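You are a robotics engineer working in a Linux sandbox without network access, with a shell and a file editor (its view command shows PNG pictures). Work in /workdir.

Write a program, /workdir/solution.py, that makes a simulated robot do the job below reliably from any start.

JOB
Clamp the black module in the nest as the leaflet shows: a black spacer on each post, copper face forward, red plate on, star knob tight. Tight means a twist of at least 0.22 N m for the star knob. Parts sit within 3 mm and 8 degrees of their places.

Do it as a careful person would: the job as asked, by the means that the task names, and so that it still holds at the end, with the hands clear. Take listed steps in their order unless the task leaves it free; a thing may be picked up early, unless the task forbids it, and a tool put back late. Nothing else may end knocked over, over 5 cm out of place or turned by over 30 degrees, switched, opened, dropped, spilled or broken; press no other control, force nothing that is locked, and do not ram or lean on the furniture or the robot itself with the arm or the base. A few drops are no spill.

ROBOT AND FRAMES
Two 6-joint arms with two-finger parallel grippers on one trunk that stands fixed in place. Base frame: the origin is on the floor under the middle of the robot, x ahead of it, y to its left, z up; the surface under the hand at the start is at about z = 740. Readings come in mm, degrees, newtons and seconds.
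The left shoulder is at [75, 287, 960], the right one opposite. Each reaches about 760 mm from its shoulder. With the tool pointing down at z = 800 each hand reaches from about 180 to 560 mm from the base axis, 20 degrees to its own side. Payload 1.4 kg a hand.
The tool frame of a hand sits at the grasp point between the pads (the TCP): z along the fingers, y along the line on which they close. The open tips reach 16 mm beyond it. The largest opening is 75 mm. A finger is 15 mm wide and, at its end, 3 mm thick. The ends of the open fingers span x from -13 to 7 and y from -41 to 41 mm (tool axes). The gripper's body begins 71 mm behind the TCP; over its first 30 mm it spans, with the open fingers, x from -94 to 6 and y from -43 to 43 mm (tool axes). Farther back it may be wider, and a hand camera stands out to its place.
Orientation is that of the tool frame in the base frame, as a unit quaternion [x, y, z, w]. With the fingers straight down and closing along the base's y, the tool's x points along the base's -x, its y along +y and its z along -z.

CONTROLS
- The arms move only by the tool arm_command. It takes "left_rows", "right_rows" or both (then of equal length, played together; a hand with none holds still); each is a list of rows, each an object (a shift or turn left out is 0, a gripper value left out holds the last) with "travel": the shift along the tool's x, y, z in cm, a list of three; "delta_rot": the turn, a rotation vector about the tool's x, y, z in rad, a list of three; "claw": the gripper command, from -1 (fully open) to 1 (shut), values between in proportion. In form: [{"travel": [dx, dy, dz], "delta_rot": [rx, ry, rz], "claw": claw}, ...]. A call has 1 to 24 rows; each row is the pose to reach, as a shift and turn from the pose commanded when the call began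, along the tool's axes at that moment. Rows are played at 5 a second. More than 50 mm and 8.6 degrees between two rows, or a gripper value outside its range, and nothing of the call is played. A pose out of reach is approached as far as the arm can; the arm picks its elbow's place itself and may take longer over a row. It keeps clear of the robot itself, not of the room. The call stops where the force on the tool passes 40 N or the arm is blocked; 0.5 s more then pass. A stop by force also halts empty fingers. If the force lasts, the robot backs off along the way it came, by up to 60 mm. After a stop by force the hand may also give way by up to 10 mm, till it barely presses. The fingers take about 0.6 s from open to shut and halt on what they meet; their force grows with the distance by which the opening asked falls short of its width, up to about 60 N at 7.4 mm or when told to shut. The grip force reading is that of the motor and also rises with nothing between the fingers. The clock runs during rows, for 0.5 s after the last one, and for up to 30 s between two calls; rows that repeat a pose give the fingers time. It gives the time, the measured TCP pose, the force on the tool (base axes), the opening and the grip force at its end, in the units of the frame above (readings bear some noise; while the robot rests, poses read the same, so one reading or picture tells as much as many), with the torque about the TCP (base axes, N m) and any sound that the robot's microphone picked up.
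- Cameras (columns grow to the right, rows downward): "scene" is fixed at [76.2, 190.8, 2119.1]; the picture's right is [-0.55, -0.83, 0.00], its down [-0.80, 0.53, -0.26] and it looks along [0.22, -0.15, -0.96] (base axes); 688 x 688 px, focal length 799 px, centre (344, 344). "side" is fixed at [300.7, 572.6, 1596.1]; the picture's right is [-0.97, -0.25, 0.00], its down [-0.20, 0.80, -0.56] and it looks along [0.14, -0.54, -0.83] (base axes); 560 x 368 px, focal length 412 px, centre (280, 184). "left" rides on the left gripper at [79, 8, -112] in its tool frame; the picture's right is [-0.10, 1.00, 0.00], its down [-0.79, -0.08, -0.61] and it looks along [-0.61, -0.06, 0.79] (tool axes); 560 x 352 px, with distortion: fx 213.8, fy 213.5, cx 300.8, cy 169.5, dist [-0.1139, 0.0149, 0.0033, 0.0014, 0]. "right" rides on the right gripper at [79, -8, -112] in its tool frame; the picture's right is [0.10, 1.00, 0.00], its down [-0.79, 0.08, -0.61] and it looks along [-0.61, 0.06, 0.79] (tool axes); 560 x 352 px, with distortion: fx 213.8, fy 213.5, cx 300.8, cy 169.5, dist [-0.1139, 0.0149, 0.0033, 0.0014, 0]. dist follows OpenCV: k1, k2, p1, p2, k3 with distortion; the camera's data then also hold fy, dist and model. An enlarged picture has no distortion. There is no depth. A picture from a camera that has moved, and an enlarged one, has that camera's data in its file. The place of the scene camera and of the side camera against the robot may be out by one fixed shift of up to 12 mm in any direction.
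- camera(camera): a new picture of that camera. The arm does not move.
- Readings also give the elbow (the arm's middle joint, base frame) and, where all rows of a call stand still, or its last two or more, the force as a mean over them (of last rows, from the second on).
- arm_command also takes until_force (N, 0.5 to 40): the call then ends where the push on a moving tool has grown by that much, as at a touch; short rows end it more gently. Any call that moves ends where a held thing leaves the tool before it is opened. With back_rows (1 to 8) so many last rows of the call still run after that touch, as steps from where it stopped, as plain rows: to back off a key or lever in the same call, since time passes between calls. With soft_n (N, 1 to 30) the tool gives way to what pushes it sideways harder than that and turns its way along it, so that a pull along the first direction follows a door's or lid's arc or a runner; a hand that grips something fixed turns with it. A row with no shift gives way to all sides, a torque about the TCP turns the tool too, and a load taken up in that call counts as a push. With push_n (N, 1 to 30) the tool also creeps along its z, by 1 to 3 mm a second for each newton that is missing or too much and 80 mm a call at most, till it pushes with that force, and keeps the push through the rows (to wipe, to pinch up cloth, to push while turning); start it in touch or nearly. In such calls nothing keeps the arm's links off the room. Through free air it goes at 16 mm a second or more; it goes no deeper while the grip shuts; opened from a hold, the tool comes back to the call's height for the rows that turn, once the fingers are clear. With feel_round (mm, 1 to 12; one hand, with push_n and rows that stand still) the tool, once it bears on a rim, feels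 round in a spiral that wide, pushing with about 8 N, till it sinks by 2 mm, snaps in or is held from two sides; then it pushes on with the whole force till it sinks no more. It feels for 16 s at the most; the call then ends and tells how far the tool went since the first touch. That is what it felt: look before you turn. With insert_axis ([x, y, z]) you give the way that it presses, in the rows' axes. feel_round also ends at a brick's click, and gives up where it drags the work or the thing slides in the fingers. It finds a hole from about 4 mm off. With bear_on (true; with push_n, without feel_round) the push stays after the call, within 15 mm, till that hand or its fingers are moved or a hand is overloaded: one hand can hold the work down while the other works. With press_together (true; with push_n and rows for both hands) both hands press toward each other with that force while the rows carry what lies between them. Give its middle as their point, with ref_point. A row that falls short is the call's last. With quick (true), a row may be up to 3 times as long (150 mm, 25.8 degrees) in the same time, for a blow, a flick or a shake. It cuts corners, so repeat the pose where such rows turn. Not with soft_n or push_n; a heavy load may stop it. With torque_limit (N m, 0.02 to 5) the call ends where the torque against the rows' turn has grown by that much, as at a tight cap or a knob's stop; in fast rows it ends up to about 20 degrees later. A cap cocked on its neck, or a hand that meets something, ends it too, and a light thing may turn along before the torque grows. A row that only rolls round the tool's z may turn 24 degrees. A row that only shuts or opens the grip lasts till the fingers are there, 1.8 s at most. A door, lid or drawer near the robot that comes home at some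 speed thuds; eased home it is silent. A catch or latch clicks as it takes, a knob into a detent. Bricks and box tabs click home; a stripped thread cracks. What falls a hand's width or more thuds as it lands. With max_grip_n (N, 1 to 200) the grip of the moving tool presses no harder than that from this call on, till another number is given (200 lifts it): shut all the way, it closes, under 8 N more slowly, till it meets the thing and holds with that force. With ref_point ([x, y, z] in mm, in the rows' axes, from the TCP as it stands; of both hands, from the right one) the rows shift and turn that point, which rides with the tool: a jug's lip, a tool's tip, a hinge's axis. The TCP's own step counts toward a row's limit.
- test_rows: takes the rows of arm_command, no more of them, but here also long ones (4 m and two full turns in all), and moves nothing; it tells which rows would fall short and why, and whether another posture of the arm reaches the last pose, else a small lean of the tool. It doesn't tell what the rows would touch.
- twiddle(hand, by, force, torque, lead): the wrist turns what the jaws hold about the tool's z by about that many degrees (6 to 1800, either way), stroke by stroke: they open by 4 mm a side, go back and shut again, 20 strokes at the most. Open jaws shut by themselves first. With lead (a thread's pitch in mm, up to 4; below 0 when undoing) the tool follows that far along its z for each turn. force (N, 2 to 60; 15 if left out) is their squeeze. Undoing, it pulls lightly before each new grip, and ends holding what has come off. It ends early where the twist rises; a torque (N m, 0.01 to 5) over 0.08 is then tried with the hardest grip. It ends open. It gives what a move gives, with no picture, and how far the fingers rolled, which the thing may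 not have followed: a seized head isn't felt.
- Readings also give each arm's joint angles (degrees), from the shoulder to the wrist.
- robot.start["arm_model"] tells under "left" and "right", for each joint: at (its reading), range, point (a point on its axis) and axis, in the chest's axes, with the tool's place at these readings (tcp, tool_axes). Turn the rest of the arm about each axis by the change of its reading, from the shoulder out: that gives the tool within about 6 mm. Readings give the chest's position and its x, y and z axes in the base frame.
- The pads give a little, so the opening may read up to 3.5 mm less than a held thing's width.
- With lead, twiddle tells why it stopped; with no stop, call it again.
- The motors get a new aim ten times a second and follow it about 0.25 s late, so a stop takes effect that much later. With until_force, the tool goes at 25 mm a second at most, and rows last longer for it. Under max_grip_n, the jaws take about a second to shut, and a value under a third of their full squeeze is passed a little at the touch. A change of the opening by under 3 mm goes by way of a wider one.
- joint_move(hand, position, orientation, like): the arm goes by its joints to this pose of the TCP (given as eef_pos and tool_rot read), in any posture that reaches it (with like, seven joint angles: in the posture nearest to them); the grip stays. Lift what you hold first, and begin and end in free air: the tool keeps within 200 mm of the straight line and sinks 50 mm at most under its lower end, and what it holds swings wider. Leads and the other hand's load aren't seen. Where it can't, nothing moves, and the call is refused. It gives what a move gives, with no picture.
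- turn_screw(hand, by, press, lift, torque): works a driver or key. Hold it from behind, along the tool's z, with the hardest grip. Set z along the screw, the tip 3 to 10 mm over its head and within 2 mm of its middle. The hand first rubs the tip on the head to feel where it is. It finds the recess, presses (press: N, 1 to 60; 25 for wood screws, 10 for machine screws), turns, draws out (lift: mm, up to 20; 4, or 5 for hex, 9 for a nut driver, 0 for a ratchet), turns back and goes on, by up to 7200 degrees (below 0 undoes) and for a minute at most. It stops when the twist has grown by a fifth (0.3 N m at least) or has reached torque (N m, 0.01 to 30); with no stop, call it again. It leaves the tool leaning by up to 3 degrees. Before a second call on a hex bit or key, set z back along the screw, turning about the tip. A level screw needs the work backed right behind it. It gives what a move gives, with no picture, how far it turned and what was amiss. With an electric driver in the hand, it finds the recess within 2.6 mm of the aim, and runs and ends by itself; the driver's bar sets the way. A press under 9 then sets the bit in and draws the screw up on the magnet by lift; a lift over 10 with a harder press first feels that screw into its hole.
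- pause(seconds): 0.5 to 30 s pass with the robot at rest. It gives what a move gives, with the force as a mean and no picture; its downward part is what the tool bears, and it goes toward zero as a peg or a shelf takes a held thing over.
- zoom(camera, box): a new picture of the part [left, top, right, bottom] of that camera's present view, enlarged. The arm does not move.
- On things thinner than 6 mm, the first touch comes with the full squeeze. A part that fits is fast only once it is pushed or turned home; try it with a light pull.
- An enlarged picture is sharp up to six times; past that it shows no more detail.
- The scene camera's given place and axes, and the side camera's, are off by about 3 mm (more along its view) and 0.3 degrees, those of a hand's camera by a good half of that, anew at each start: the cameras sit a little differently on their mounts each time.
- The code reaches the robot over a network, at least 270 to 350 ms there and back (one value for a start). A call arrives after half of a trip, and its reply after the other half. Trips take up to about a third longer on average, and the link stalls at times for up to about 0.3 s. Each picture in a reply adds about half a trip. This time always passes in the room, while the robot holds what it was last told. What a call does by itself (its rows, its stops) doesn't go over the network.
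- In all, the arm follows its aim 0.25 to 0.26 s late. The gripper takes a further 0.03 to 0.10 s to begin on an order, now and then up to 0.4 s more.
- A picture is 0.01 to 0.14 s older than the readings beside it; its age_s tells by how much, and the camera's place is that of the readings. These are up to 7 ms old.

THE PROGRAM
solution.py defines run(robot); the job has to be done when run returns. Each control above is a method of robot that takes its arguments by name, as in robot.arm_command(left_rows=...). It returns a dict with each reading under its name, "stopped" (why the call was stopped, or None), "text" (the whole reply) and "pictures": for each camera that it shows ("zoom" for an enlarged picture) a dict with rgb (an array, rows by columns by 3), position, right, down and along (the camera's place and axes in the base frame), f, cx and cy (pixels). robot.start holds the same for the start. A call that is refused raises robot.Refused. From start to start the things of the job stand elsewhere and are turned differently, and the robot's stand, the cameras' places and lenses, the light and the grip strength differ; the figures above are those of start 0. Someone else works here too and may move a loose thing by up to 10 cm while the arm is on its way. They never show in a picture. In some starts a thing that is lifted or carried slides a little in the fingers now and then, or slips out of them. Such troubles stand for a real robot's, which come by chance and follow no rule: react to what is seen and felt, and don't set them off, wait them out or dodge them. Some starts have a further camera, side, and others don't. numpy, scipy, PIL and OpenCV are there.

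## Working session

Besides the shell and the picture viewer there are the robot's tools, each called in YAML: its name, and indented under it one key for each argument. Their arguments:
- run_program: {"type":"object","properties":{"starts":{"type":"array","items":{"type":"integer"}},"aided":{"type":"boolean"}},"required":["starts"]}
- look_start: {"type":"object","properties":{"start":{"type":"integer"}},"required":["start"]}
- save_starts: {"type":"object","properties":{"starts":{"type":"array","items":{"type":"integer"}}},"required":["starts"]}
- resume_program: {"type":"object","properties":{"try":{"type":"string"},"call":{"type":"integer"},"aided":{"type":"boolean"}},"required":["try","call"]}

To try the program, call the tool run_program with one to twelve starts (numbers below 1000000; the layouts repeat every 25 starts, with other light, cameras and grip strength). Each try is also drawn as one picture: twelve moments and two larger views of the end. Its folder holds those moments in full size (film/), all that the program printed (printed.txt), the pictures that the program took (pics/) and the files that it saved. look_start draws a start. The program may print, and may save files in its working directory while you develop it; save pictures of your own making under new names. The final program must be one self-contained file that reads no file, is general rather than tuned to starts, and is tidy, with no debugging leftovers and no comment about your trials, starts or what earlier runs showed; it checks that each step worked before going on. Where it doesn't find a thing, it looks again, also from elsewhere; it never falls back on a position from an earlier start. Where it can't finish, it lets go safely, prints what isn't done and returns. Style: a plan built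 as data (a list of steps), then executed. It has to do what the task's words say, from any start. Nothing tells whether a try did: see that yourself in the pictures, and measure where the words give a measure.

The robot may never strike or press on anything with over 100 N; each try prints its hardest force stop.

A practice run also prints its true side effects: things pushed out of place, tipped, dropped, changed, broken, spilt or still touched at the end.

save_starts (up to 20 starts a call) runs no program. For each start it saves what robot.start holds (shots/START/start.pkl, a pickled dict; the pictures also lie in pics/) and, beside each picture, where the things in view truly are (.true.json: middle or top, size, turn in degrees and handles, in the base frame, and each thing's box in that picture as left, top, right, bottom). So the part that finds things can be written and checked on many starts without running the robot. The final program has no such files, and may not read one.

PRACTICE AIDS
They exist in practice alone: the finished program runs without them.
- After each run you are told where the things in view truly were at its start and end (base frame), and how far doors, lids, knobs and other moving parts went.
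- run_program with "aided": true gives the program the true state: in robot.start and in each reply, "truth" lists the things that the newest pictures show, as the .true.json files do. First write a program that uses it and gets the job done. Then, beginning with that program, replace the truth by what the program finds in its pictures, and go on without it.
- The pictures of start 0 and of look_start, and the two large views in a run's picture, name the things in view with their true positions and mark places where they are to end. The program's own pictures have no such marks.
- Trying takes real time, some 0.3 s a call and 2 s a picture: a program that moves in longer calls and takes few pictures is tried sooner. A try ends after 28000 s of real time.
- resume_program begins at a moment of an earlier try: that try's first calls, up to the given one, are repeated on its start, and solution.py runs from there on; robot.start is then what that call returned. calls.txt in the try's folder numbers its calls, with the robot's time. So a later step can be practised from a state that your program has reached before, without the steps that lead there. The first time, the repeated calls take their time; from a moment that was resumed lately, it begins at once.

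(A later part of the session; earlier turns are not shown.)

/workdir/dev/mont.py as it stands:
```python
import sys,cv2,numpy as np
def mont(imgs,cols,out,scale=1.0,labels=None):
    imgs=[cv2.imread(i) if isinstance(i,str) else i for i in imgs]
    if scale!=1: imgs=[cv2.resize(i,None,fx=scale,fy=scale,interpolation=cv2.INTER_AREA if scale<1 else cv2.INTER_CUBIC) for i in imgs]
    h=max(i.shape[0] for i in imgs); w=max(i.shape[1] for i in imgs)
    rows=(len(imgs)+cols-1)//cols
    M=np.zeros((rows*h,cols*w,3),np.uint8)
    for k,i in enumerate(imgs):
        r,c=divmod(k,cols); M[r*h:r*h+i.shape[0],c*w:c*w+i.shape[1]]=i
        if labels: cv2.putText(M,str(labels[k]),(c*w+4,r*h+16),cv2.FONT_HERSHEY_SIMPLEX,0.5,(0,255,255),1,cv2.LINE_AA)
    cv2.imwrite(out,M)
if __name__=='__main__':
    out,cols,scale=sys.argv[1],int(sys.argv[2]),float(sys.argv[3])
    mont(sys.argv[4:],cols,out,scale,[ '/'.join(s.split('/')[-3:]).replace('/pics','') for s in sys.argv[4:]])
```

View /tmp/m.png

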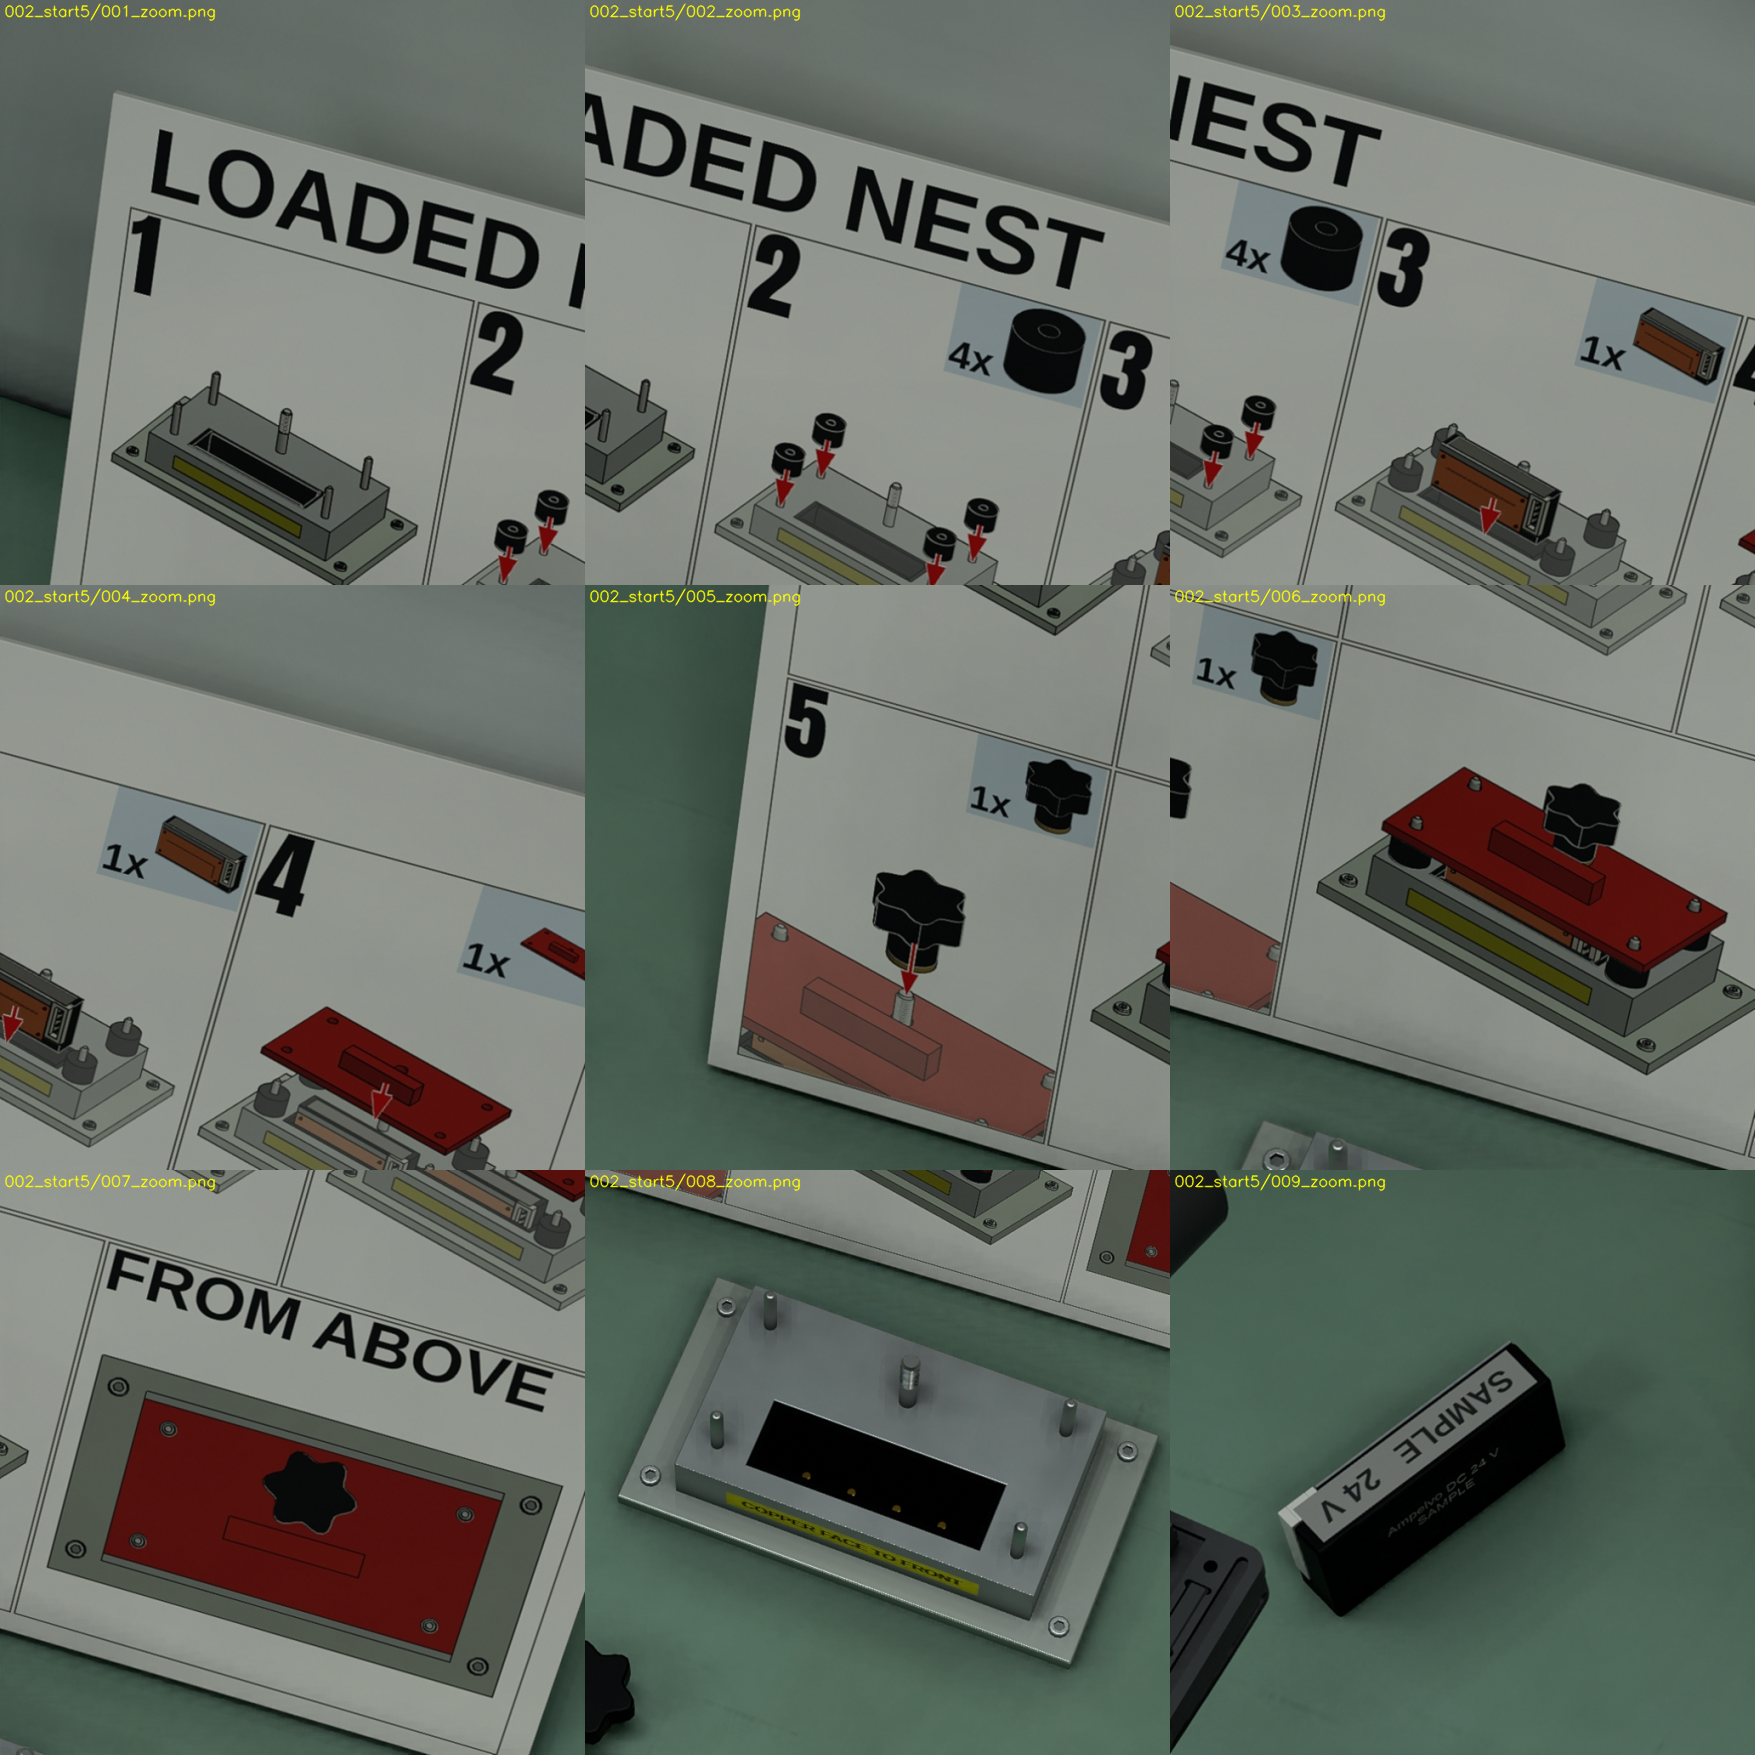

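```bash
cd /workdir; python3 dev/mont.py /tmp/m.png 3 0.9 runs/002_start5/pics/01[1-5]_zoom.png runs/002_start5/pics/000_left.png
```

```text
(no output)
```

View /tmp/m.png

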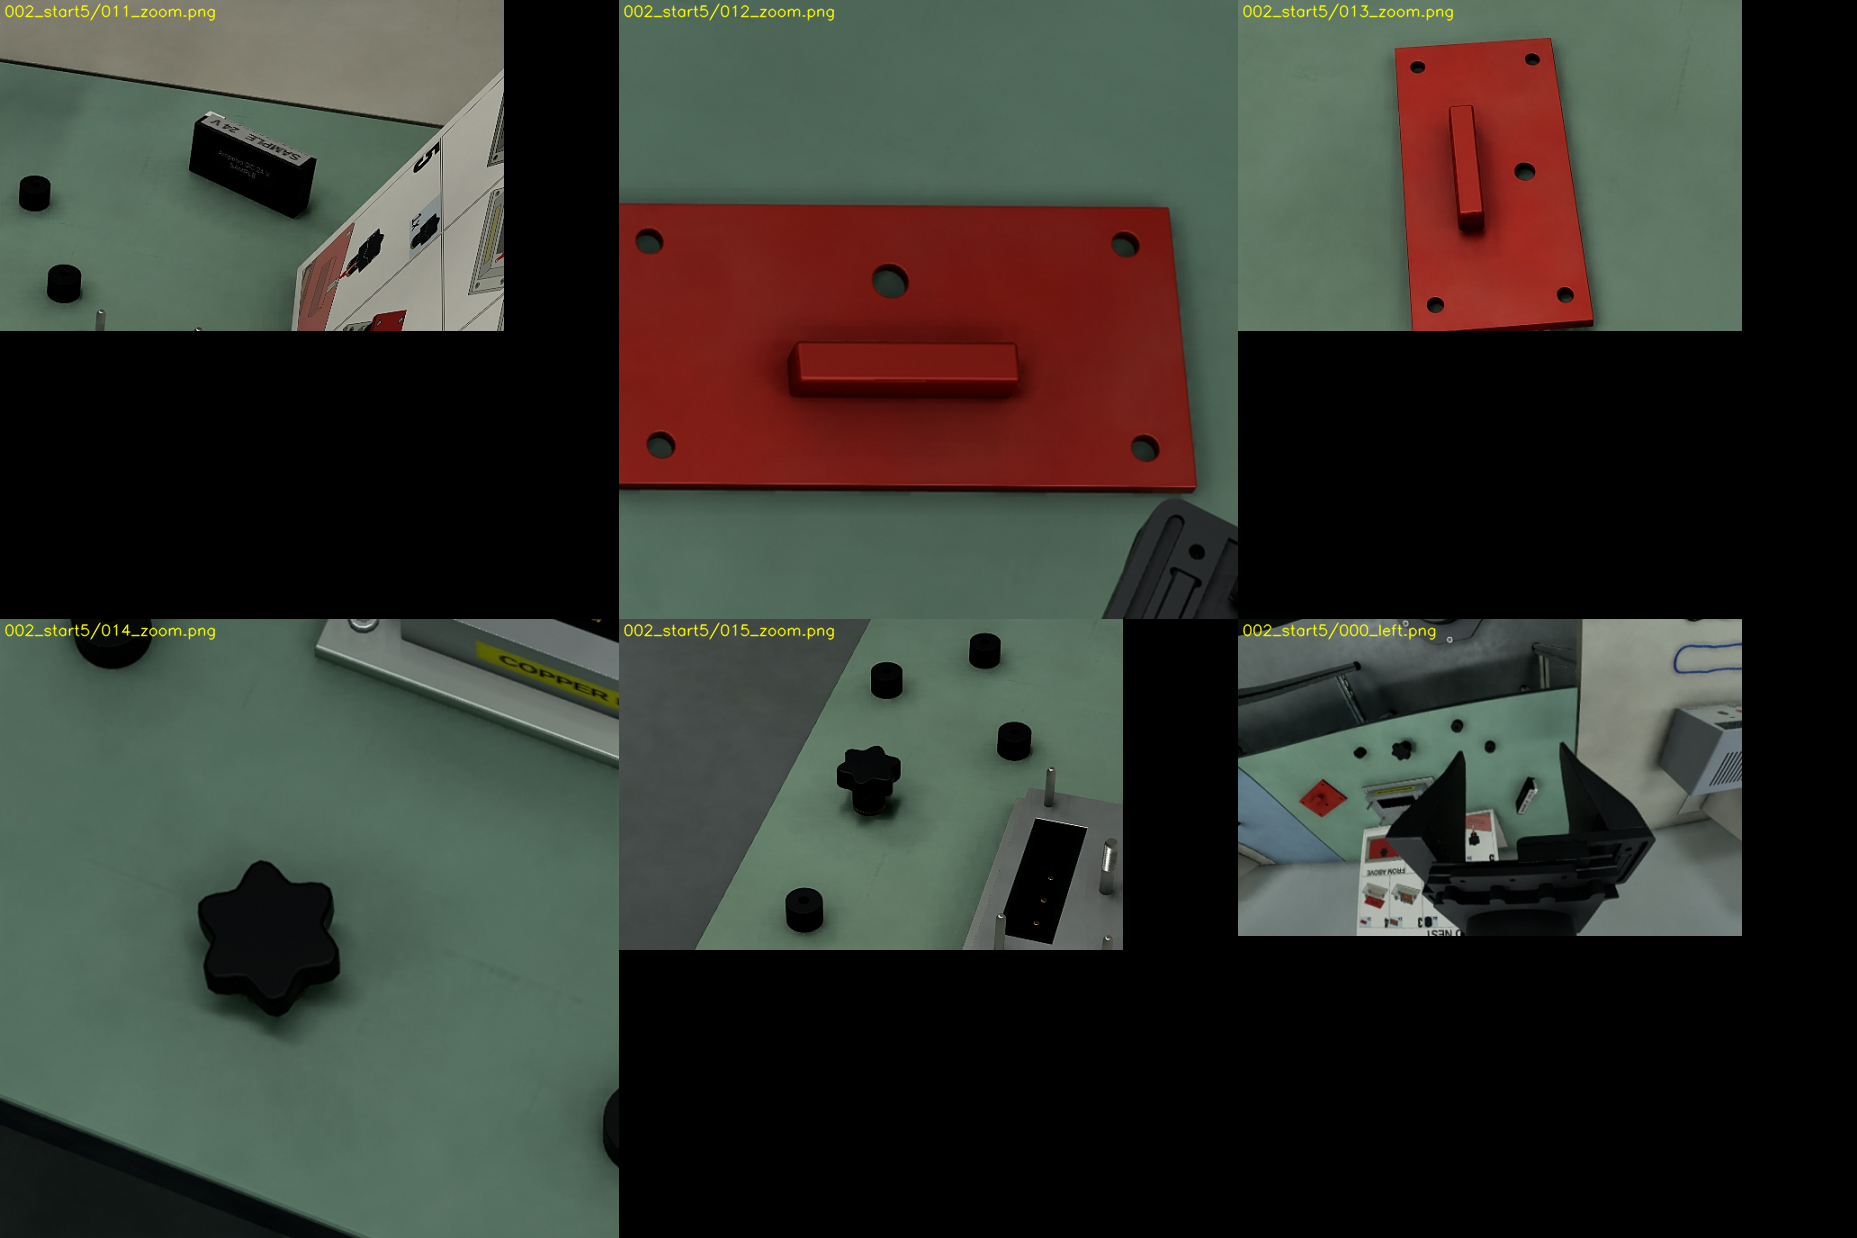

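View /workdir/runs/002_start5/film.png

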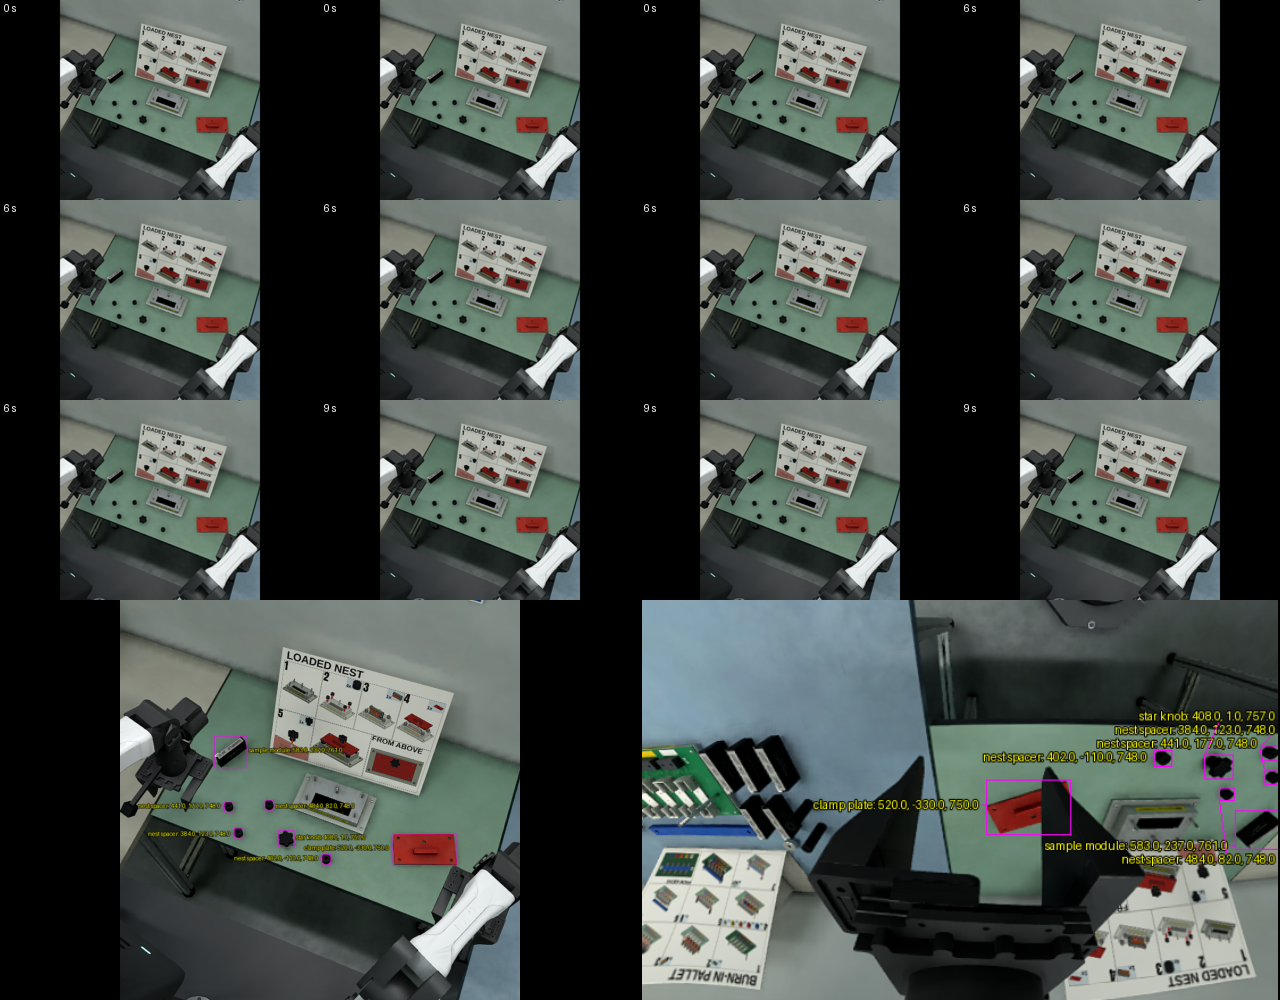

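```bash
cd /workdir; cat > solution.py <<'E'
import numpy as np, cv2, pickle, time
from scipy.spatial.transform import Rotation as Ro
LOG=[]
def run(robot):
    def cmd(h,rows,**k):
        t=time.time()
        r=robot.arm_command(**{h+'_rows':rows},**k)
        LOG.append((h,rows,k,{a:b for a,b in r.items() if a!='pictures'}))
        print(h,np.round(rows[-1].get('travel',[0,0,0]),2),r[h+'_eef_pos'],r[h+'_tool_rot'],r[h+'_joint angles'],r[h+'_wrist_force'],r['time_s'],list(r.get('pictures',{})),round(time.time()-t,2))
        return r
    h='right'
    r=cmd(h,[{'travel':[0,0,0]}]); print(r['text'])
    r=cmd(h,[{'travel':[-0.5*i,1.5*i,0.8*i]} for i in range(1,16)]); print(r['text'])
    for ax in range(3):
        for s,n in((1,8),(-1,12)):
            for i in range(n):
                v=[0,0,0]; v[ax]=0.1*s
                cmd(h,[{'travel':v}])
    r=robot.pause(seconds=2); print(r['text'])
    r=robot.test_rows(right_rows=[{'travel':[-30,0,0]}]); print(r['text'], r.keys())
    r=robot.joint_move(hand=h,position=[400,-200,880],orientation=[0,1,0,0]); print(r['text'])
    r=cmd(h,[{'claw':1}]); print(r['text'])
    r=robot.camera(camera='right'); print(r['text'])
    pickle.dump(LOG,open('log.pkl','wb'))
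E
```

```text
(no output)
```

run_program:
  starts: [5]
  aided: true

```text
start 5: the program ran to its end; ended at 78 s after 67 calls; force stops 0; side effects: none; picture: runs/003_start5/film.png
truly, at the start (base frame, mm): sample module middle [583.0, 237.0, 761.0], turned 154.0 degrees; clamp plate middle [520.0, -330.0, 750.0], turned -69.0 degrees; nest spacer middle [441.0, 177.0, 748.0], turned 136.0 degrees; nest spacer middle [384.0, 123.0, 748.0], turned 5.0 degrees; nest spacer middle [484.0, 82.0, 748.0], turned 44.0 degrees; nest spacer middle [402.0, -110.0, 748.0], turned -117.0 degrees; star knob middle [408.0, 1.0, 757.0], turned 89.0 degrees
truly, at the end (base frame, mm): sample module middle [583.0, 237.0, 761.0], turned 154.0 degrees; clamp plate middle [520.0, -330.0, 750.0], turned -69.0 degrees; nest spacer middle [441.0, 177.0, 748.0], turned 136.0 degrees; nest spacer middle [384.0, 123.0, 748.0], turned 5.0 degrees; nest spacer middle [484.0, 82.0, 748.0], turned 44.0 degrees; nest spacer middle [402.0, -110.0, 748.0], turned -117.0 degrees; star knob middle [408.0, 1.0, 757.0], turned 89.0 degrees; nest leaflet middle [739.0, -58.0, 873.0], turned -86.0 degrees
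ft_finger_gap: 75.0
left_gripper_force: 0.1
left_joint angles: [14.2, 10.4, 0.0, 91.6, 77.7, 90.1, 14.2]
left_elbow: [126.3, 283.6, 1218.4]
right_eef_pos: [362.1, -203.8, 861.4]
right_tool_rot: [0.001, 1.0, -0.003, -0.009]
right_wrist_force: [-0.8, 1.0, -1.1]
right_mean force: [-1.06, 0.12, -1.69]
right_moment: [0.05, -0.02, -0.03]
right_finger_gap: 74.8
right_gripper_force: 0.0
right_joint angles: [15.5, 25.0, 0.0, 101.7, 54.4, 90.1, 15.6]
right_elbow: [185.5, -264.8, 1200.3]
chest position: [0.1, 0.2, 960.0]
chest axes: [[1.0, 0.0, 0.0], [0.0, 1.0, 0.0], [0.0, 0.0, 1.0]]
right hand would fall short: row 1 (row 1: joint 4 at its end (1 is at the shoulder); short by 146.0 mm and 0.0 degrees; no clear posture reaches the last pose from here) dict_keys(['stopped', 'text', 'right hand would fall short', 'truth', 'pictures'])
time_s: 76.0
left_eef_pos: [327.3, 221.5, 986.4]
left_tool_rot: [0.0, 1.0, 0.0, 0.003]
left_wrist_force: [-1.1, -0.4, 0.7]
left_moment: [0.02, 0.02, 0.02]
left_finger_gap: 75.0
left_gripper_force: 0.1
left_joint angles: [14.2, 10.4, 0.0, 91.6, 77.7, 90.1, 14.2]
left_elbow: [126.3, 283.6, 1218.4]
right_eef_pos: [397.8, -198.3, 881.1]
right_tool_rot: [0.001, 1.0, 0.0, 0.002]
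right_wrist_force: [-7.9, -0.2, -1.5]
right_moment: [0.02, -0.04, -0.06]
right_finger_gap: 74.8
right_gripper_force: 0.1
right_joint angles: [14.9, 29.8, 0.0, 89.5, 60.5, 90.0, 15.0]
right_elbow: [207.3, -259.9, 1188.7]
chest position: [0.1, 0.2, 960.0]
chest axes: [[1.0, 0.0, 0.0], [0.0, 1.0, 0.0], [0.0, 0.0, 1.0]]
right [0 0 0] [399.2, -198.3, 881.7] [0.001, 1.0, 0.0, 0.001] [14.9, 30.1, 0.0, 88.9, 60.8, 90.0, 15.0] [-1.6, 0.6, 0.4] 77.5 [] 1.18
time_s: 77.5
left_eef_pos: [327.3, 221.4, 986.5]
left_tool_rot: [0.0, 1.0, 0.0, 0.003]
left_wrist_force: [0.3, -0.1, -0.7]
left_mean force: [0.23, 0.09, 0.35]
left_moment: [0.01, -0.02, 0.02]
left_finger_gap: 75.0
left_gripper_force: 0.1
left_joint angles: [14.2, 10.4, 0.0, 91.6, 77.7, 90.1, 14.2]
left_elbow: [126.3, 283.6, 1218.4]
right_eef_pos: [399.2, -198.3, 881.7]
right_tool_rot: [0.001, 1.0, 0.0, 0.001]
right_wrist_force: [-1.6, 0.6, 0.4]
right_mean force: [-2.9, -0.32, -0.07]
right_moment: [0.04, 0.04, -0.03]
right_finger_gap: 0.1
right_gripper_force: 43.8
right_joint angles: [14.9, 30.1, 0.0, 88.9, 60.8, 90.0, 15.0]
right_elbow: [207.3, -261.5, 1188.9]
right joints allow a turn about the tool's z of: [100.0, -140.0]
chest position: [0.1, 0.2, 960.0]
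chest axes: [[1.0, 0.0, 0.0], [0.0, 1.0, 0.0], [0.0, 0.0, 1.0]]
taken
```

```bash
cd /workdir; ls runs/*/ | tail; cat runs/003*/printed.txt | cut -c1-220
```

```text
solution.py

runs/003_start5/:
calls.txt
film
film.png
log.pkl
pics
printed.txt
solution.py
right [0 0 0] [286.8, -424.7, 984.5] [0.001, 1.0, -0.005, -0.001] [-24.4, 5.6, 0.0, 97.7, 76.6, 90.6, -24.4] [0.5, 0.0, -0.1] 1.0 [] 0.74
time_s: 1.0
left_eef_pos: [327.4, 221.4, 986.5]
left_tool_rot: [0.0, 1.0, 0.0, 0.003]
left_wrist_force: [-0.7, 0.5, -0.5]
left_mean force: [0.19, 0.53, -0.13]
left_moment: [0.03, 0.02, 0.0]
left_finger_gap: 75.0
left_gripper_force: 0.0
left_joint angles: [14.2, 10.4, 0.0, 91.6, 77.7, 90.1, 14.2]
left_elbow: [126.3, 283.6, 1218.4]
right_eef_pos: [286.8, -424.7, 984.5]
right_tool_rot: [0.001, 1.0, -0.005, -0.001]
right_wrist_force: [0.5, 0.0, -0.1]
right_mean force: [-0.17, -0.28, -0.07]
right_moment: [-0.01, -0.01, 0.01]
right_finger_gap: 74.8
right_gripper_force: 0.1
right_joint angles: [-24.4, 5.6, 0.0, 97.7, 76.6, 90.6, -24.4]
right_elbow: [101.0, -320.4, 1220.3]
right joints allow a turn about the tool's z of: [150.0, -90.0]
chest position: [0.1, 0.2, 960.0]
chest axes: [[1.0, 0.0, 0.0], [0.0, 1.0, 0.0], [0.0, 0.0, 1.0]]
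right [-7.5 22.5 12. ] [357.9, -203.5, 863.3] [0.0, 1.0, -0.001, -0.005] [15.7, 23.6, 0.0, 103.3, 53.8, 89.9, 15.7] [-3.7, -2.4, -0.4] 4.9 [] 2.51
time_s: 4.9
left_eef_pos: [327.4, 221.5, 986.5]
left_tool_rot: [0.0, 1.0, 0.0, 0.003]
left_wrist_force: [0.2, -0.2, 0.3]
left_moment: [-0.01, -0.02, -0.03]
left_finger_gap: 75.0
left_gripper_force: 0.0
left_joint angles: [14.2, 10.4, 0.0, 91.6, 77.7, 90.1, 14.2]
left_elbow: [126.3, 283.6, 1218.4]
right_eef_pos: [357.9, -203.5, 863.3]
right_tool_rot: [0.0, 1.0, -0.001, -0.005]
right_wrist_force: [-3.7, -2.4, -0.4]
right_moment: [0.08, 0.02, 0.03]
right_finger_gap: 74.8
right_gripper_force: 0.1
right_joint angles: [15.7, 23.6, 0.0, 103.3, 53.8, 89.9, 15.7]
right_elbow: [180.8, -264.8, 1203.3]
right joints allow a turn about the tool's z of: [100.0, -140.0]
chest position: [0.1, 0.2, 960.0]
chest axes: [[1.0, 0.0, 0.0], [0.0, 1.0, 0.0], [0.0, 0.0, 1.0]]
right [0.1 0.  0. ] [357.7, -202.5, 863.5] [0.0, 1.0, -0.001, -0.005] [15.9, 23.6, 0.0, 103.2, 53.8, 90.0, 15.9] [-2.3, -0.6, -0.3] 6.0 [] 0.75
right [0.1 0.  0. ] [357.8, -202.4, 863.6] [0.0, 1.0, -0.001, -0.004] [16.0, 23.6, 0.0, 103.2, 53.7, 90.0, 15.9] [-0.5, -0.6, -0.4] 7.1 [] 1.35
right [0.1 0.  0. ] [357.7, -202.3, 863.5] [0.0, 1.0, -0.001, -0.004] [16.0, 23.6, 0.0, 103.2, 53.7, 90.0, 15.9] [-0.7, -0.8, 0.3] 8.2 [] 0.77
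right [0.1 0.  0. ] [358.0, -202.2, 863.5] [0.0, 1.0, -0.001, -0.004] [16.0, 23.6, 0.0, 103.2, 53.7, 90.0, 15.9] [0.7, -0.4, 0.3] 9.4 [] 0.77
right [0.1 0.  0. ] [357.8, -201.2, 863.0] [0.0, 1.0, -0.001, -0.003] [16.1, 23.5, 0.0, 103.3, 53.5, 90.0, 16.1] [3.6, 0.9, 0.2] 10.5 [] 0.74
right [0.1 0.  0. ] [356.4, -201.5, 861.8] [0.0, 1.0, -0.001, -0.004] [16.1, 23.5, 0.0, 103.7, 53.4, 90.0, 16.1] [4.3, -0.4, -1.0] 11.6 [] 0.77
right [0.1 0.  0. ] [355.5, -200.9, 861.5] [0.0, 1.0, -0.002, -0.005] [16.2, 23.5, 0.0, 103.8, 53.3, 90.0, 16.2] [6.2, 0.8, -0.7] 12.6 [] 1.27
right [0.1 0.  0. ] [354.6, -201.3, 860.7] [0.0, 1.0, -0.002, -0.007] [16.2, 23.5, 0.0, 104.0, 53.3, 90.0, 16.2] [3.0, 0.3, 0.1] 13.7 [] 0.73
right [-0.1  0.   0. ] [354.6, -201.2, 860.6] [0.0, 1.0, -0.002, -0.007] [16.3, 23.5, 0.0, 104.0, 53.3, 90.0, 16.3] [1.5, -0.4, 0.8] 14.8 [] 0.81
right [-0.1  0.   0. ] [354.6, -201.3, 860.6] [0.0, 1.0, -0.002, -0.007] [16.2, 23.5, 0.0, 104.0, 53.3, 90.0, 16.2] [1.4, 0.1, -1.1] 16.0 [] 0.79
right [-0.1  0.   0. ] [354.8, -201.3, 860.5] [0.0, 1.0, -0.002, -0.006] [16.2, 23.5, 0.0, 104.0, 53.2, 90.0, 16.2] [-0.6, 0.2, -0.7] 17.1 [] 0.75
right [-0.1  0.   0. ] [354.7, -201.3, 860.5] [0.0, 1.0, -0.002, -0.007] [16.2, 23.5, 0.0, 104.0, 53.2, 90.0, 16.2] [-1.4, -1.9, 0.0] 18.1 [] 1.26
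right [-0.1  0.   0. ] [356.3, -201.4, 861.5] [0.001, 1.0, -0.002, -0.005] [16.2, 23.5, 0.0, 103.7, 53.3, 90.0, 16.2] [-2.8, -0.9, -1.2] 19.2 [] 0.79
right [-0.1  0.   0. ] [358.1, -200.9, 862.4] [0.001, 1.0, -0.001, -0.003] [16.1, 23.6, 0.0, 103.5, 53.3, 90.0, 16.2] [-3.6, -1.4, 0.3] 20.4 [] 0.82
right [-0.1  0.   0. ] [358.2, -200.9, 862.4] [0.001, 1.0, -0.001, -0.003] [16.1, 23.6, 0.0, 103.4, 53.3, 90.0, 16.2] [-3.1, -1.5, -0.8] 21.5 [] 0.77
right [-0.1  0.   0. ] [360.4, -201.2, 863.1] [0.002, 1.0, 0.0, -0.001] [16.0, 23.7, 0.0, 103.0, 53.4, 90.0, 16.2] [-6.6, -0.5, -0.6] 22.6 [] 0.77
right [-0.1  0.   0. ] [360.5, -200.5, 863.1] [0.001, 1.0, 0.0, 0.0] [16.1, 23.8, 0.0, 102.9, 53.4, 90.0, 16.2] [-3.0, -1.7, -0.5] 23.7 [] 1.28
right [-0.1  0.   0. ] [361.6, -200.2, 863.0] [0.001, 1.0, 0.0, 0.0] [16.1, 24.0, 0.0, 102.6, 53.4, 90.0, 16.2] [-3.1, -2.0, 0.1] 24.8 [] 0.77
right [-0.1  0.   0. ] [363.0, -199.1, 862.7] [0.0, 1.0, 0.0, 0.0] [16.2, 24.4, 0.0, 102.1, 53.5, 90.0, 16.2] [-5.0, -2.0, -0.2] 25.9 [] 0.9
right [-0.1  0.   0. ] [364.3, -199.9, 862.5] [0.002, 1.0, 0.0, 0.0] [16.0, 24.6, 0.0, 101.8, 53.6, 90.0, 16.2] [-3.3, -0.4, -0.5] 27.0 [] 0.85
right [0.  0.1 0. ] [364.2, -199.4, 862.6] [0.001, 1.0, 0.0, 0.0] [16.1, 24.6, 0.0, 101.8, 53.6, 90.0, 16.2] [-4.5, -1.8, -1.0] 28.1 [] 0.89
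right [0.  0.1 0. ] [364.3, -198.7, 862.6] [0.0, 1.0, 0.0, 0.0] [16.2, 24.6, 0.0, 101.8, 53.6, 90.0, 16.2] [-3.3, -1.3, -0.3] 29.3 [] 1.4
right [0.  0.1 0. ] [364.3, -198.5, 862.6] [0.0, 1.0, 0.0, 0.0] [16.3, 24.6, 0.0, 101.8, 53.6, 90.0, 16.3] [-3.5, -2.9, -0.8] 30.5 [] 0.9
right [0.  0.1 0. ] [364.1, -197.6, 862.8] [0.001, 1.0, 0.0, 0.0] [16.4, 24.6, 0.0, 101.8, 53.6, 90.0, 16.4] [-3.3, -1.4, -0.1] 31.6 [] 0.9
right [0.  0.1 0. ] [364.1, -197.6, 862.9] [0.0, 1.0, 0.0, 0.0] [16.4, 24.6, 0.0, 101.8, 53.6, 90.0, 16.4] [-2.9, -1.6, -0.2] 32.8 [] 0.86
right [0.  0.1 0. ] [364.5, -196.8, 862.6] [0.0, 1.0, 0.0, 0.0] [16.5, 24.8, 0.0, 101.5, 53.7, 90.0, 16.6] [-3.7, -2.3, -0.4] 33.9 [] 0.89
right [0.  0.1 0. ] [365.0, -195.7, 863.5] [0.001, 1.0, 0.0, 0.0] [16.6, 24.9, 0.0, 101.2, 53.9, 90.0, 16.7] [-2.3, -2.3, 0.2] 35.0 [] 1.35
right [0.  0.1 0. ] [365.3, -194.1, 863.2] [0.001, 1.0, 0.0, 0.0] [16.9, 25.1, 0.0, 101.0, 54.0, 90.0, 16.9] [-1.6, -0.9, 0.0] 36.1 [] 0.79
right [ 0.  -0.1  0. ] [365.4, -194.4, 863.2] [0.001, 1.0, 0.0, 0.0] [16.8, 25.1, 0.0, 100.9, 54.0, 90.0, 16.9] [-3.5, -1.4, 0.5] 37.2 [] 0.75
right [ 0.  -0.1  0. ] [365.8, -194.8, 863.5] [0.001, 1.0, 0.0, 0.0] [16.8, 25.1, 0.0, 100.9, 54.0, 90.0, 16.9] [-2.9, -0.2, -0.4] 38.3 [] 0.74
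right [ 0.  -0.1  0. ] [366.1, -195.3, 863.6] [0.002, 1.0, 0.0, 0.0] [16.7, 25.0, 0.0, 101.0, 54.0, 90.0, 16.9] [0.5, -0.8, 0.2] 39.4 [] 0.82
right [ 0.  -0.1  0. ] [366.0, -195.1, 863.2] [0.002, 1.0, 0.0, 0.0] [16.6, 25.1, 0.0, 101.0, 54.0, 90.0, 16.9] [0.0, -0.1, 1.0] 40.6 [] 1.46
right [ 0.  -0.1  0. ] [366.3, -195.7, 863.2] [0.003, 1.0, 0.0, 0.0] [16.5, 25.1, 0.0, 101.0, 54.0, 90.0, 16.8] [-0.8, 0.2, 0.1] 41.7 [] 1.03
right [ 0.  -0.1  0. ] [366.2, -195.9, 863.2] [0.002, 1.0, 0.0, 0.0] [16.5, 25.1, 0.0, 101.0, 54.0, 90.0, 16.8] [0.8, 0.7, 0.5] 42.9 [] 1.03
right [ 0.  -0.1  0. ] [366.3, -197.1, 863.2] [0.002, 1.0, 0.0, 0.0] [16.4, 25.1, 0.0, 101.0, 54.0, 90.0, 16.6] [-0.4, 1.7, -0.2] 44.0 [] 0.79
right [ 0.  -0.1  0. ] [366.4, -197.5, 863.5] [0.002, 1.0, 0.0, 0.0] [16.3, 25.1, 0.0, 101.0, 53.9, 90.0, 16.4] [0.6, 1.7, 0.9] 45.1 [] 0.81
right [ 0.  -0.1  0. ] [366.5, -198.5, 863.1] [0.002, 1.0, -0.001, 0.0] [16.1, 25.0, 0.0, 101.0, 54.0, 90.0, 16.3] [2.0, 1.1, 1.9] 46.2 [] 1.29
right [ 0.  -0.1  0. ] [366.4, -199.7, 862.8] [0.001, 1.0, -0.001, -0.001] [16.0, 25.0, 0.0, 101.1, 53.9, 90.0, 16.1] [-0.5, -0.1, 0.8] 47.3 [] 0.88
right [ 0.  -0.1  0. ] [365.6, -200.9, 862.3] [0.001, 1.0, -0.001, -0.003] [15.8, 25.0, 0.0, 101.3, 53.9, 90.1, 15.9] [2.9, 1.4, 0.9] 48.4 [] 0.78
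right [ 0.  -0.1  0. ] [365.5, -201.8, 862.3] [0.001, 1.0, -0.001, -0.003] [15.7, 25.0, 0.0, 101.4, 53.9, 90.1, 15.8] [1.9, 2.1, 0.6] 49.5 [] 0.86
right [0.  0.  0.1] [365.7, -201.7, 862.1] [0.001, 1.0, -0.001, -0.003] [15.7, 25.0, 0.0, 101.4, 53.9, 90.1, 15.8] [1.7, 1.5, 0.8] 50.6 [] 0.89
right [0.  0.  0.1] [366.5, -201.7, 861.8] [0.001, 1.0, -0.001, -0.001] [15.7, 25.0, 0.0, 101.4, 53.7, 90.1, 15.8] [0.6, 0.6, 0.9] 51.7 [] 1.43
right [0.  0.  0.1] [366.1, -201.9, 861.1] [0.001, 1.0, -0.001, -0.001] [15.7, 25.0, 0.0, 101.6, 53.6, 90.1, 15.8] [1.3, 1.2, 0.5] 52.8 [] 0.87
right [0.  0.  0.1] [365.5, -201.8, 859.9] [0.001, 1.0, -0.001, -0.001] [15.7, 25.0, 0.0, 101.9, 53.3, 90.1, 15.8] [1.0, 1.1, 2.0] 53.9 [] 0.89
right [0.  0.  0.1] [365.4, -201.9, 859.9] [0.001, 1.0, -0.001, -0.001] [15.7, 25.0, 0.0, 101.9, 53.3, 90.1, 15.8] [2.4, 1.7, 1.0] 55.0 [] 0.89
right [0.  0.  0.1] [365.9, -201.9, 858.7] [0.001, 1.0, 0.0, 0.001] [15.7, 25.0, 0.0, 102.1, 52.8, 90.1, 15.8] [1.4, 0.8, 0.9] 56.1 [] 0.84
right [0.  0.  0.1] [365.8, -202.0, 858.7] [0.001, 1.0, -0.001, 0.001] [15.7, 25.0, 0.0, 102.1, 52.8, 90.1, 15.8] [0.5, 1.5, 0.4] 57.1 [] 1.38
right [0.  0.  0.1] [366.5, -202.2, 857.8] [0.001, 1.0, 0.0, 0.002] [15.7, 25.1, 0.0, 102.3, 52.5, 90.1, 15.8] [0.0, 1.2, 1.2] 58.2 [] 0.91
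right [ 0.   0.  -0.1] [366.4, -202.3, 857.8] [0.001, 1.0, 0.0, 0.002] [15.6, 25.1, 0.0, 102.3, 52.5, 90.1, 15.8] [-0.1, 1.8, 0.2] 59.3 [] 0.84
right [ 0.   0.  -0.1] [366.3, -202.4, 857.9] [0.002, 1.0, 0.0, 0.001] [15.6, 25.1, 0.0, 102.3, 52.5, 90.1, 15.8] [-0.4, 0.7, 0.4] 60.4 [] 0.87
right [ 0.   0.  -0.1] [366.2, -202.5, 857.9] [0.002, 1.0, 0.0, 0.001] [15.6, 25.1, 0.0, 102.3, 52.6, 90.1, 15.8] [-0.9, 1.4, 0.7] 61.5 [] 0.75
right [ 0.   0.  -0.1] [365.1, -202.4, 858.1] [0.002, 1.0, -0.001, -0.001] [15.6, 25.1, 0.0, 102.3, 52.8, 90.1, 15.8] [-2.9, 0.5, -0.2] 62.6 [] 1.37
right [ 0.   0.  -0.1] [364.6, -202.6, 858.3] [0.002, 1.0, -0.001, -0.002] [15.6, 25.0, 0.0, 102.3, 52.9, 90.1, 15.8] [-1.1, 0.0, 0.0] 63.7 [] 0.88
right [ 0.   0.  -0.1] [363.8, -203.1, 858.5] [0.002, 1.0, -0.002, -0.004] [15.6, 25.0, 0.0, 102.2, 53.2, 90.1, 15.8] [0.7, 0.1, -0.4] 64.8 [] 0.87
right [ 0.   0.  -0.1] [363.9, -203.0, 858.5] [0.002, 1.0, -0.002, -0.004] [15.6, 25.0, 0.0, 102.2, 53.2, 90.1, 15.8] [-1.3, -0.7, -1.0] 65.9 [] 0.82
right [ 0.   0.  -0.1] [362.5, -203.4, 859.2] [0.001, 1.0, -0.003, -0.007] [15.6, 25.0, 0.0, 102.2, 53.6, 90.1, 15.7] [-2.2, 0.5, -1.6] 67.0 [] 0.85
right [ 0.   0.  -0.1] [362.2, -203.5, 859.3] [0.002, 1.0, -0.003, -0.007] [15.6, 25.0, 0.0, 102.1, 53.7, 90.1, 15.7] [-0.8, -0.3, -0.8] 68.1 [] 1.49
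right [ 0.   0.  -0.1] [362.7, -204.0, 860.6] [0.001, 1.0, -0.003, -0.008] [15.5, 25.0, 0.0, 101.8, 54.0, 90.1, 15.6] [-1.5, 0.4, -2.4] 69.2 [] 0.88
right [ 0.   0.  -0.1] [362.0, -203.7, 860.9] [0.001, 1.0, -0.003, -0.009] [15.5, 25.0, 0.0, 101.8, 54.3, 90.1, 15.6] [-1.6, -0.2, -2.0] 70.3 [] 0.94
right [ 0.   0.  -0.1] [362.0, -203.7, 861.2] [0.001, 1.0, -0.003, -0.009] [15.5, 25.0, 0.0, 101.8, 54.4, 90.1, 15.6] [-1.5, 0.4, -1.5] 71.4 [] 0.93
time_s: 74.3
left_eef_pos: [327.3, 221.4, 986.5]
left_tool_rot: [0.0, 1.0, 0.0, 0.003]
left_wrist_force: [0.4, -0.4, 0.4]
left_mean force: [-0.02, 0.15, 0.04]
left_moment: [-0.02, 0.0, 0.03]
left_finger_gap: 75.0
left_gripper_force: 0.1
left_joint angles: [14.2, 10.4, 0.0, 91.6, 77.7, 90.1, 14.2]
left_elbow: [126.3, 283.6, 1218.4]
right_eef_pos: [362.1, -203.8, 861.4]
right_tool_rot: [0.001, 1.0, -0.003, -0.009]
right_wrist_force: [-0.8, 1.0, -1.1]
right_mean force: [-1.06, 0.12, -1.69]
right_moment: [0.05, -0.02, -0.03]
right_finger_gap: 74.8
right_gripper_force: 0.0
right_joint angles: [15.5, 25.0, 0.0, 101.7, 54.4, 90.1, 15.6]
right_elbow: [185.5, -264.8, 1200.3]
chest position: [0.1, 0.2, 960.0]
chest axes: [[1.0, 0.0, 0.0], [0.0, 1.0, 0.0], [0.0, 0.0, 1.0]]
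right hand would fall short: row 1 (row 1: joint 4 at its end (1 is at the shoulder); short by 146.0 mm and 0.0 degrees; no clear posture reaches the last pose from here) dict_keys(['stopped', 'text', 'right hand would f
time_s: 76.0
left_eef_pos: [327.3, 221.5, 986.4]
left_tool_rot: [0.0, 1.0, 0.0, 0.003]
left_wrist_force: [-1.1, -0.4, 0.7]
left_moment: [0.02, 0.02, 0.02]
left_finger_gap: 75.0
left_gripper_force: 0.1
left_joint angles: [14.2, 10.4, 0.0, 91.6, 77.7, 90.1, 14.2]
left_elbow: [126.3, 283.6, 1218.4]
right_eef_pos: [397.8, -198.3, 881.1]
right_tool_rot: [0.001, 1.0, 0.0, 0.002]
right_wrist_force: [-7.9, -0.2, -1.5]
right_moment: [0.02, -0.04, -0.06]
right_finger_gap: 74.8
right_gripper_force: 0.1
right_joint angles: [14.9, 29.8, 0.0, 89.5, 60.5, 90.0, 15.0]
right_elbow: [207.3, -259.9, 1188.7]
chest position: [0.1, 0.2, 960.0]
chest axes: [[1.0, 0.0, 0.0], [0.0, 1.0, 0.0], [0.0, 0.0, 1.0]]
right [0 0 0] [399.2, -198.3, 881.7] [0.001, 1.0, 0.0, 0.001] [14.9, 30.1, 0.0, 88.9, 60.8, 90.0, 15.0] [-1.6, 0.6, 0.4] 77.5 [] 1.18
time_s: 77.5
left_eef_pos: [327.3, 221.4, 986.5]
left_tool_rot: [0.0, 1.0, 0.0, 0.003]
left_wrist_force: [0.3, -0.1, -0.7]
left_mean force: [0.23, 0.09, 0.35]
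left_moment: [0.01, -0.02, 0.02]
left_finger_gap: 75.0
left_gripper_force: 0.1
left_joint angles: [14.2, 10.4, 0.0, 91.6, 77.7, 90.1, 14.2]
left_elbow: [126.3, 283.6, 1218.4]
right_eef_pos: [399.2, -198.3, 881.7]
right_tool_rot: [0.001, 1.0, 0.0, 0.001]
right_wrist_force: [-1.6, 0.6, 0.4]
right_mean force: [-2.9, -0.32, -0.07]
right_moment: [0.04, 0.04, -0.03]
right_finger_gap: 0.1
right_gripper_force: 43.8
right_joint angles: [14.9, 30.1, 0.0, 88.9, 60.8, 90.0, 15.0]
right_elbow: [207.3, -261.5, 1188.9]
right joints allow a turn about the tool's z of: [100.0, -140.0]
chest position: [0.1, 0.2, 960.0]
chest axes: [[1.0, 0.0, 0.0], [0.0, 1.0, 0.0], [0.0, 0.0, 1.0]]
taken
```

```bash
cd /workdir; cat > dev/kin.py <<'E'
import numpy as np
from scipy.spatial.transform import Rotation as Ro
def fk(m,q,chest=(0,0,960)):
    R=np.eye(3); t=np.zeros(3)
    for i in range(7):
        a=np.array(m['axis'][i],float)
        if not a.any(): continue
        a/=np.linalg.norm(a); p=np.array(m['point'][i])
        Ri=Ro.from_rotvec(a*np.radians(q[i]-m['at'][i])).as_matrix()
        t=t+R@(p-Ri@p); R=R@Ri
    return R@np.array(m['tool_axes']).T, R@np.array(m['tcp'])+t+np.array(chest)
E
python3 - <<'E'
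import pickle,sys; sys.path.insert(0,'dev')
from kin import *
s=pickle.load(open('shots/5/start.pkl','rb')); L=pickle.load(open('runs/003_start5/log.pkl','rb'))
m=s['arm_model']['right']
for h,rows,k,r in L[::8]:
    R,t=fk(m,r['right_joint angles'],r['chest position'])
    print((t-r['right_eef_pos']).round(1), np.degrees((Ro.from_matrix(R)*Ro.from_quat(r['right_tool_rot']).inv()).as_rotvec()).round(2))
np.set_printoptions(suppress=True,precision=2,linewidth=150)
# model at zero
for st in (0,5,9):
  s=pickle.load(open(f'shots/{st}/start.pkl','rb'))
  for h in('left','right'):
    m=s['arm_model'][h]
    print(st,h,fk(m,[0,0,0,90,90,90,0])[1],fk(m,[30,40,0,60,30,70,50])[1])
E
```

```text
[0.3 0.  0. ] [-0.01  0.05  0.11]
[ 0.5 -0.1 -0. ] [ 0.06  0.01 -0.01]
[ 0.1 -0.  -0.1] [ 0.03 -0.05  0.01]
[-0.1  0.5  0. ] [-0.01  0.   -0.01]
[-0.4  0.6 -0.1] [-0.01  0.    0.02]
[ 0.5 -0.1  0.1] [-0.04 -0.17  0.01]
[0.4 0.4 0.2] [ 0.04 -0.    0.01]
[0.3 0.3 0.4] [ 0.02 -0.1   0.02]
0 left [ 280.98  300.05 1043.67] [ 527.36  -72.09 1016.42]
0 right [ 281.05 -300.01 1043.7 ] [ 527.47   72.04 1016.61]
5 left [ 280.96  299.97 1043.73] [ 527.29  -72.07 1016.57]
5 right [ 280.99 -299.99 1043.64] [ 527.35   72.14 1016.51]
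9 left [ 281.02  300.01 1043.7 ] [ 527.38  -72.14 1016.51]
9 right [ 280.97 -299.97 1043.71] [ 527.35   72.14 1016.53]
```

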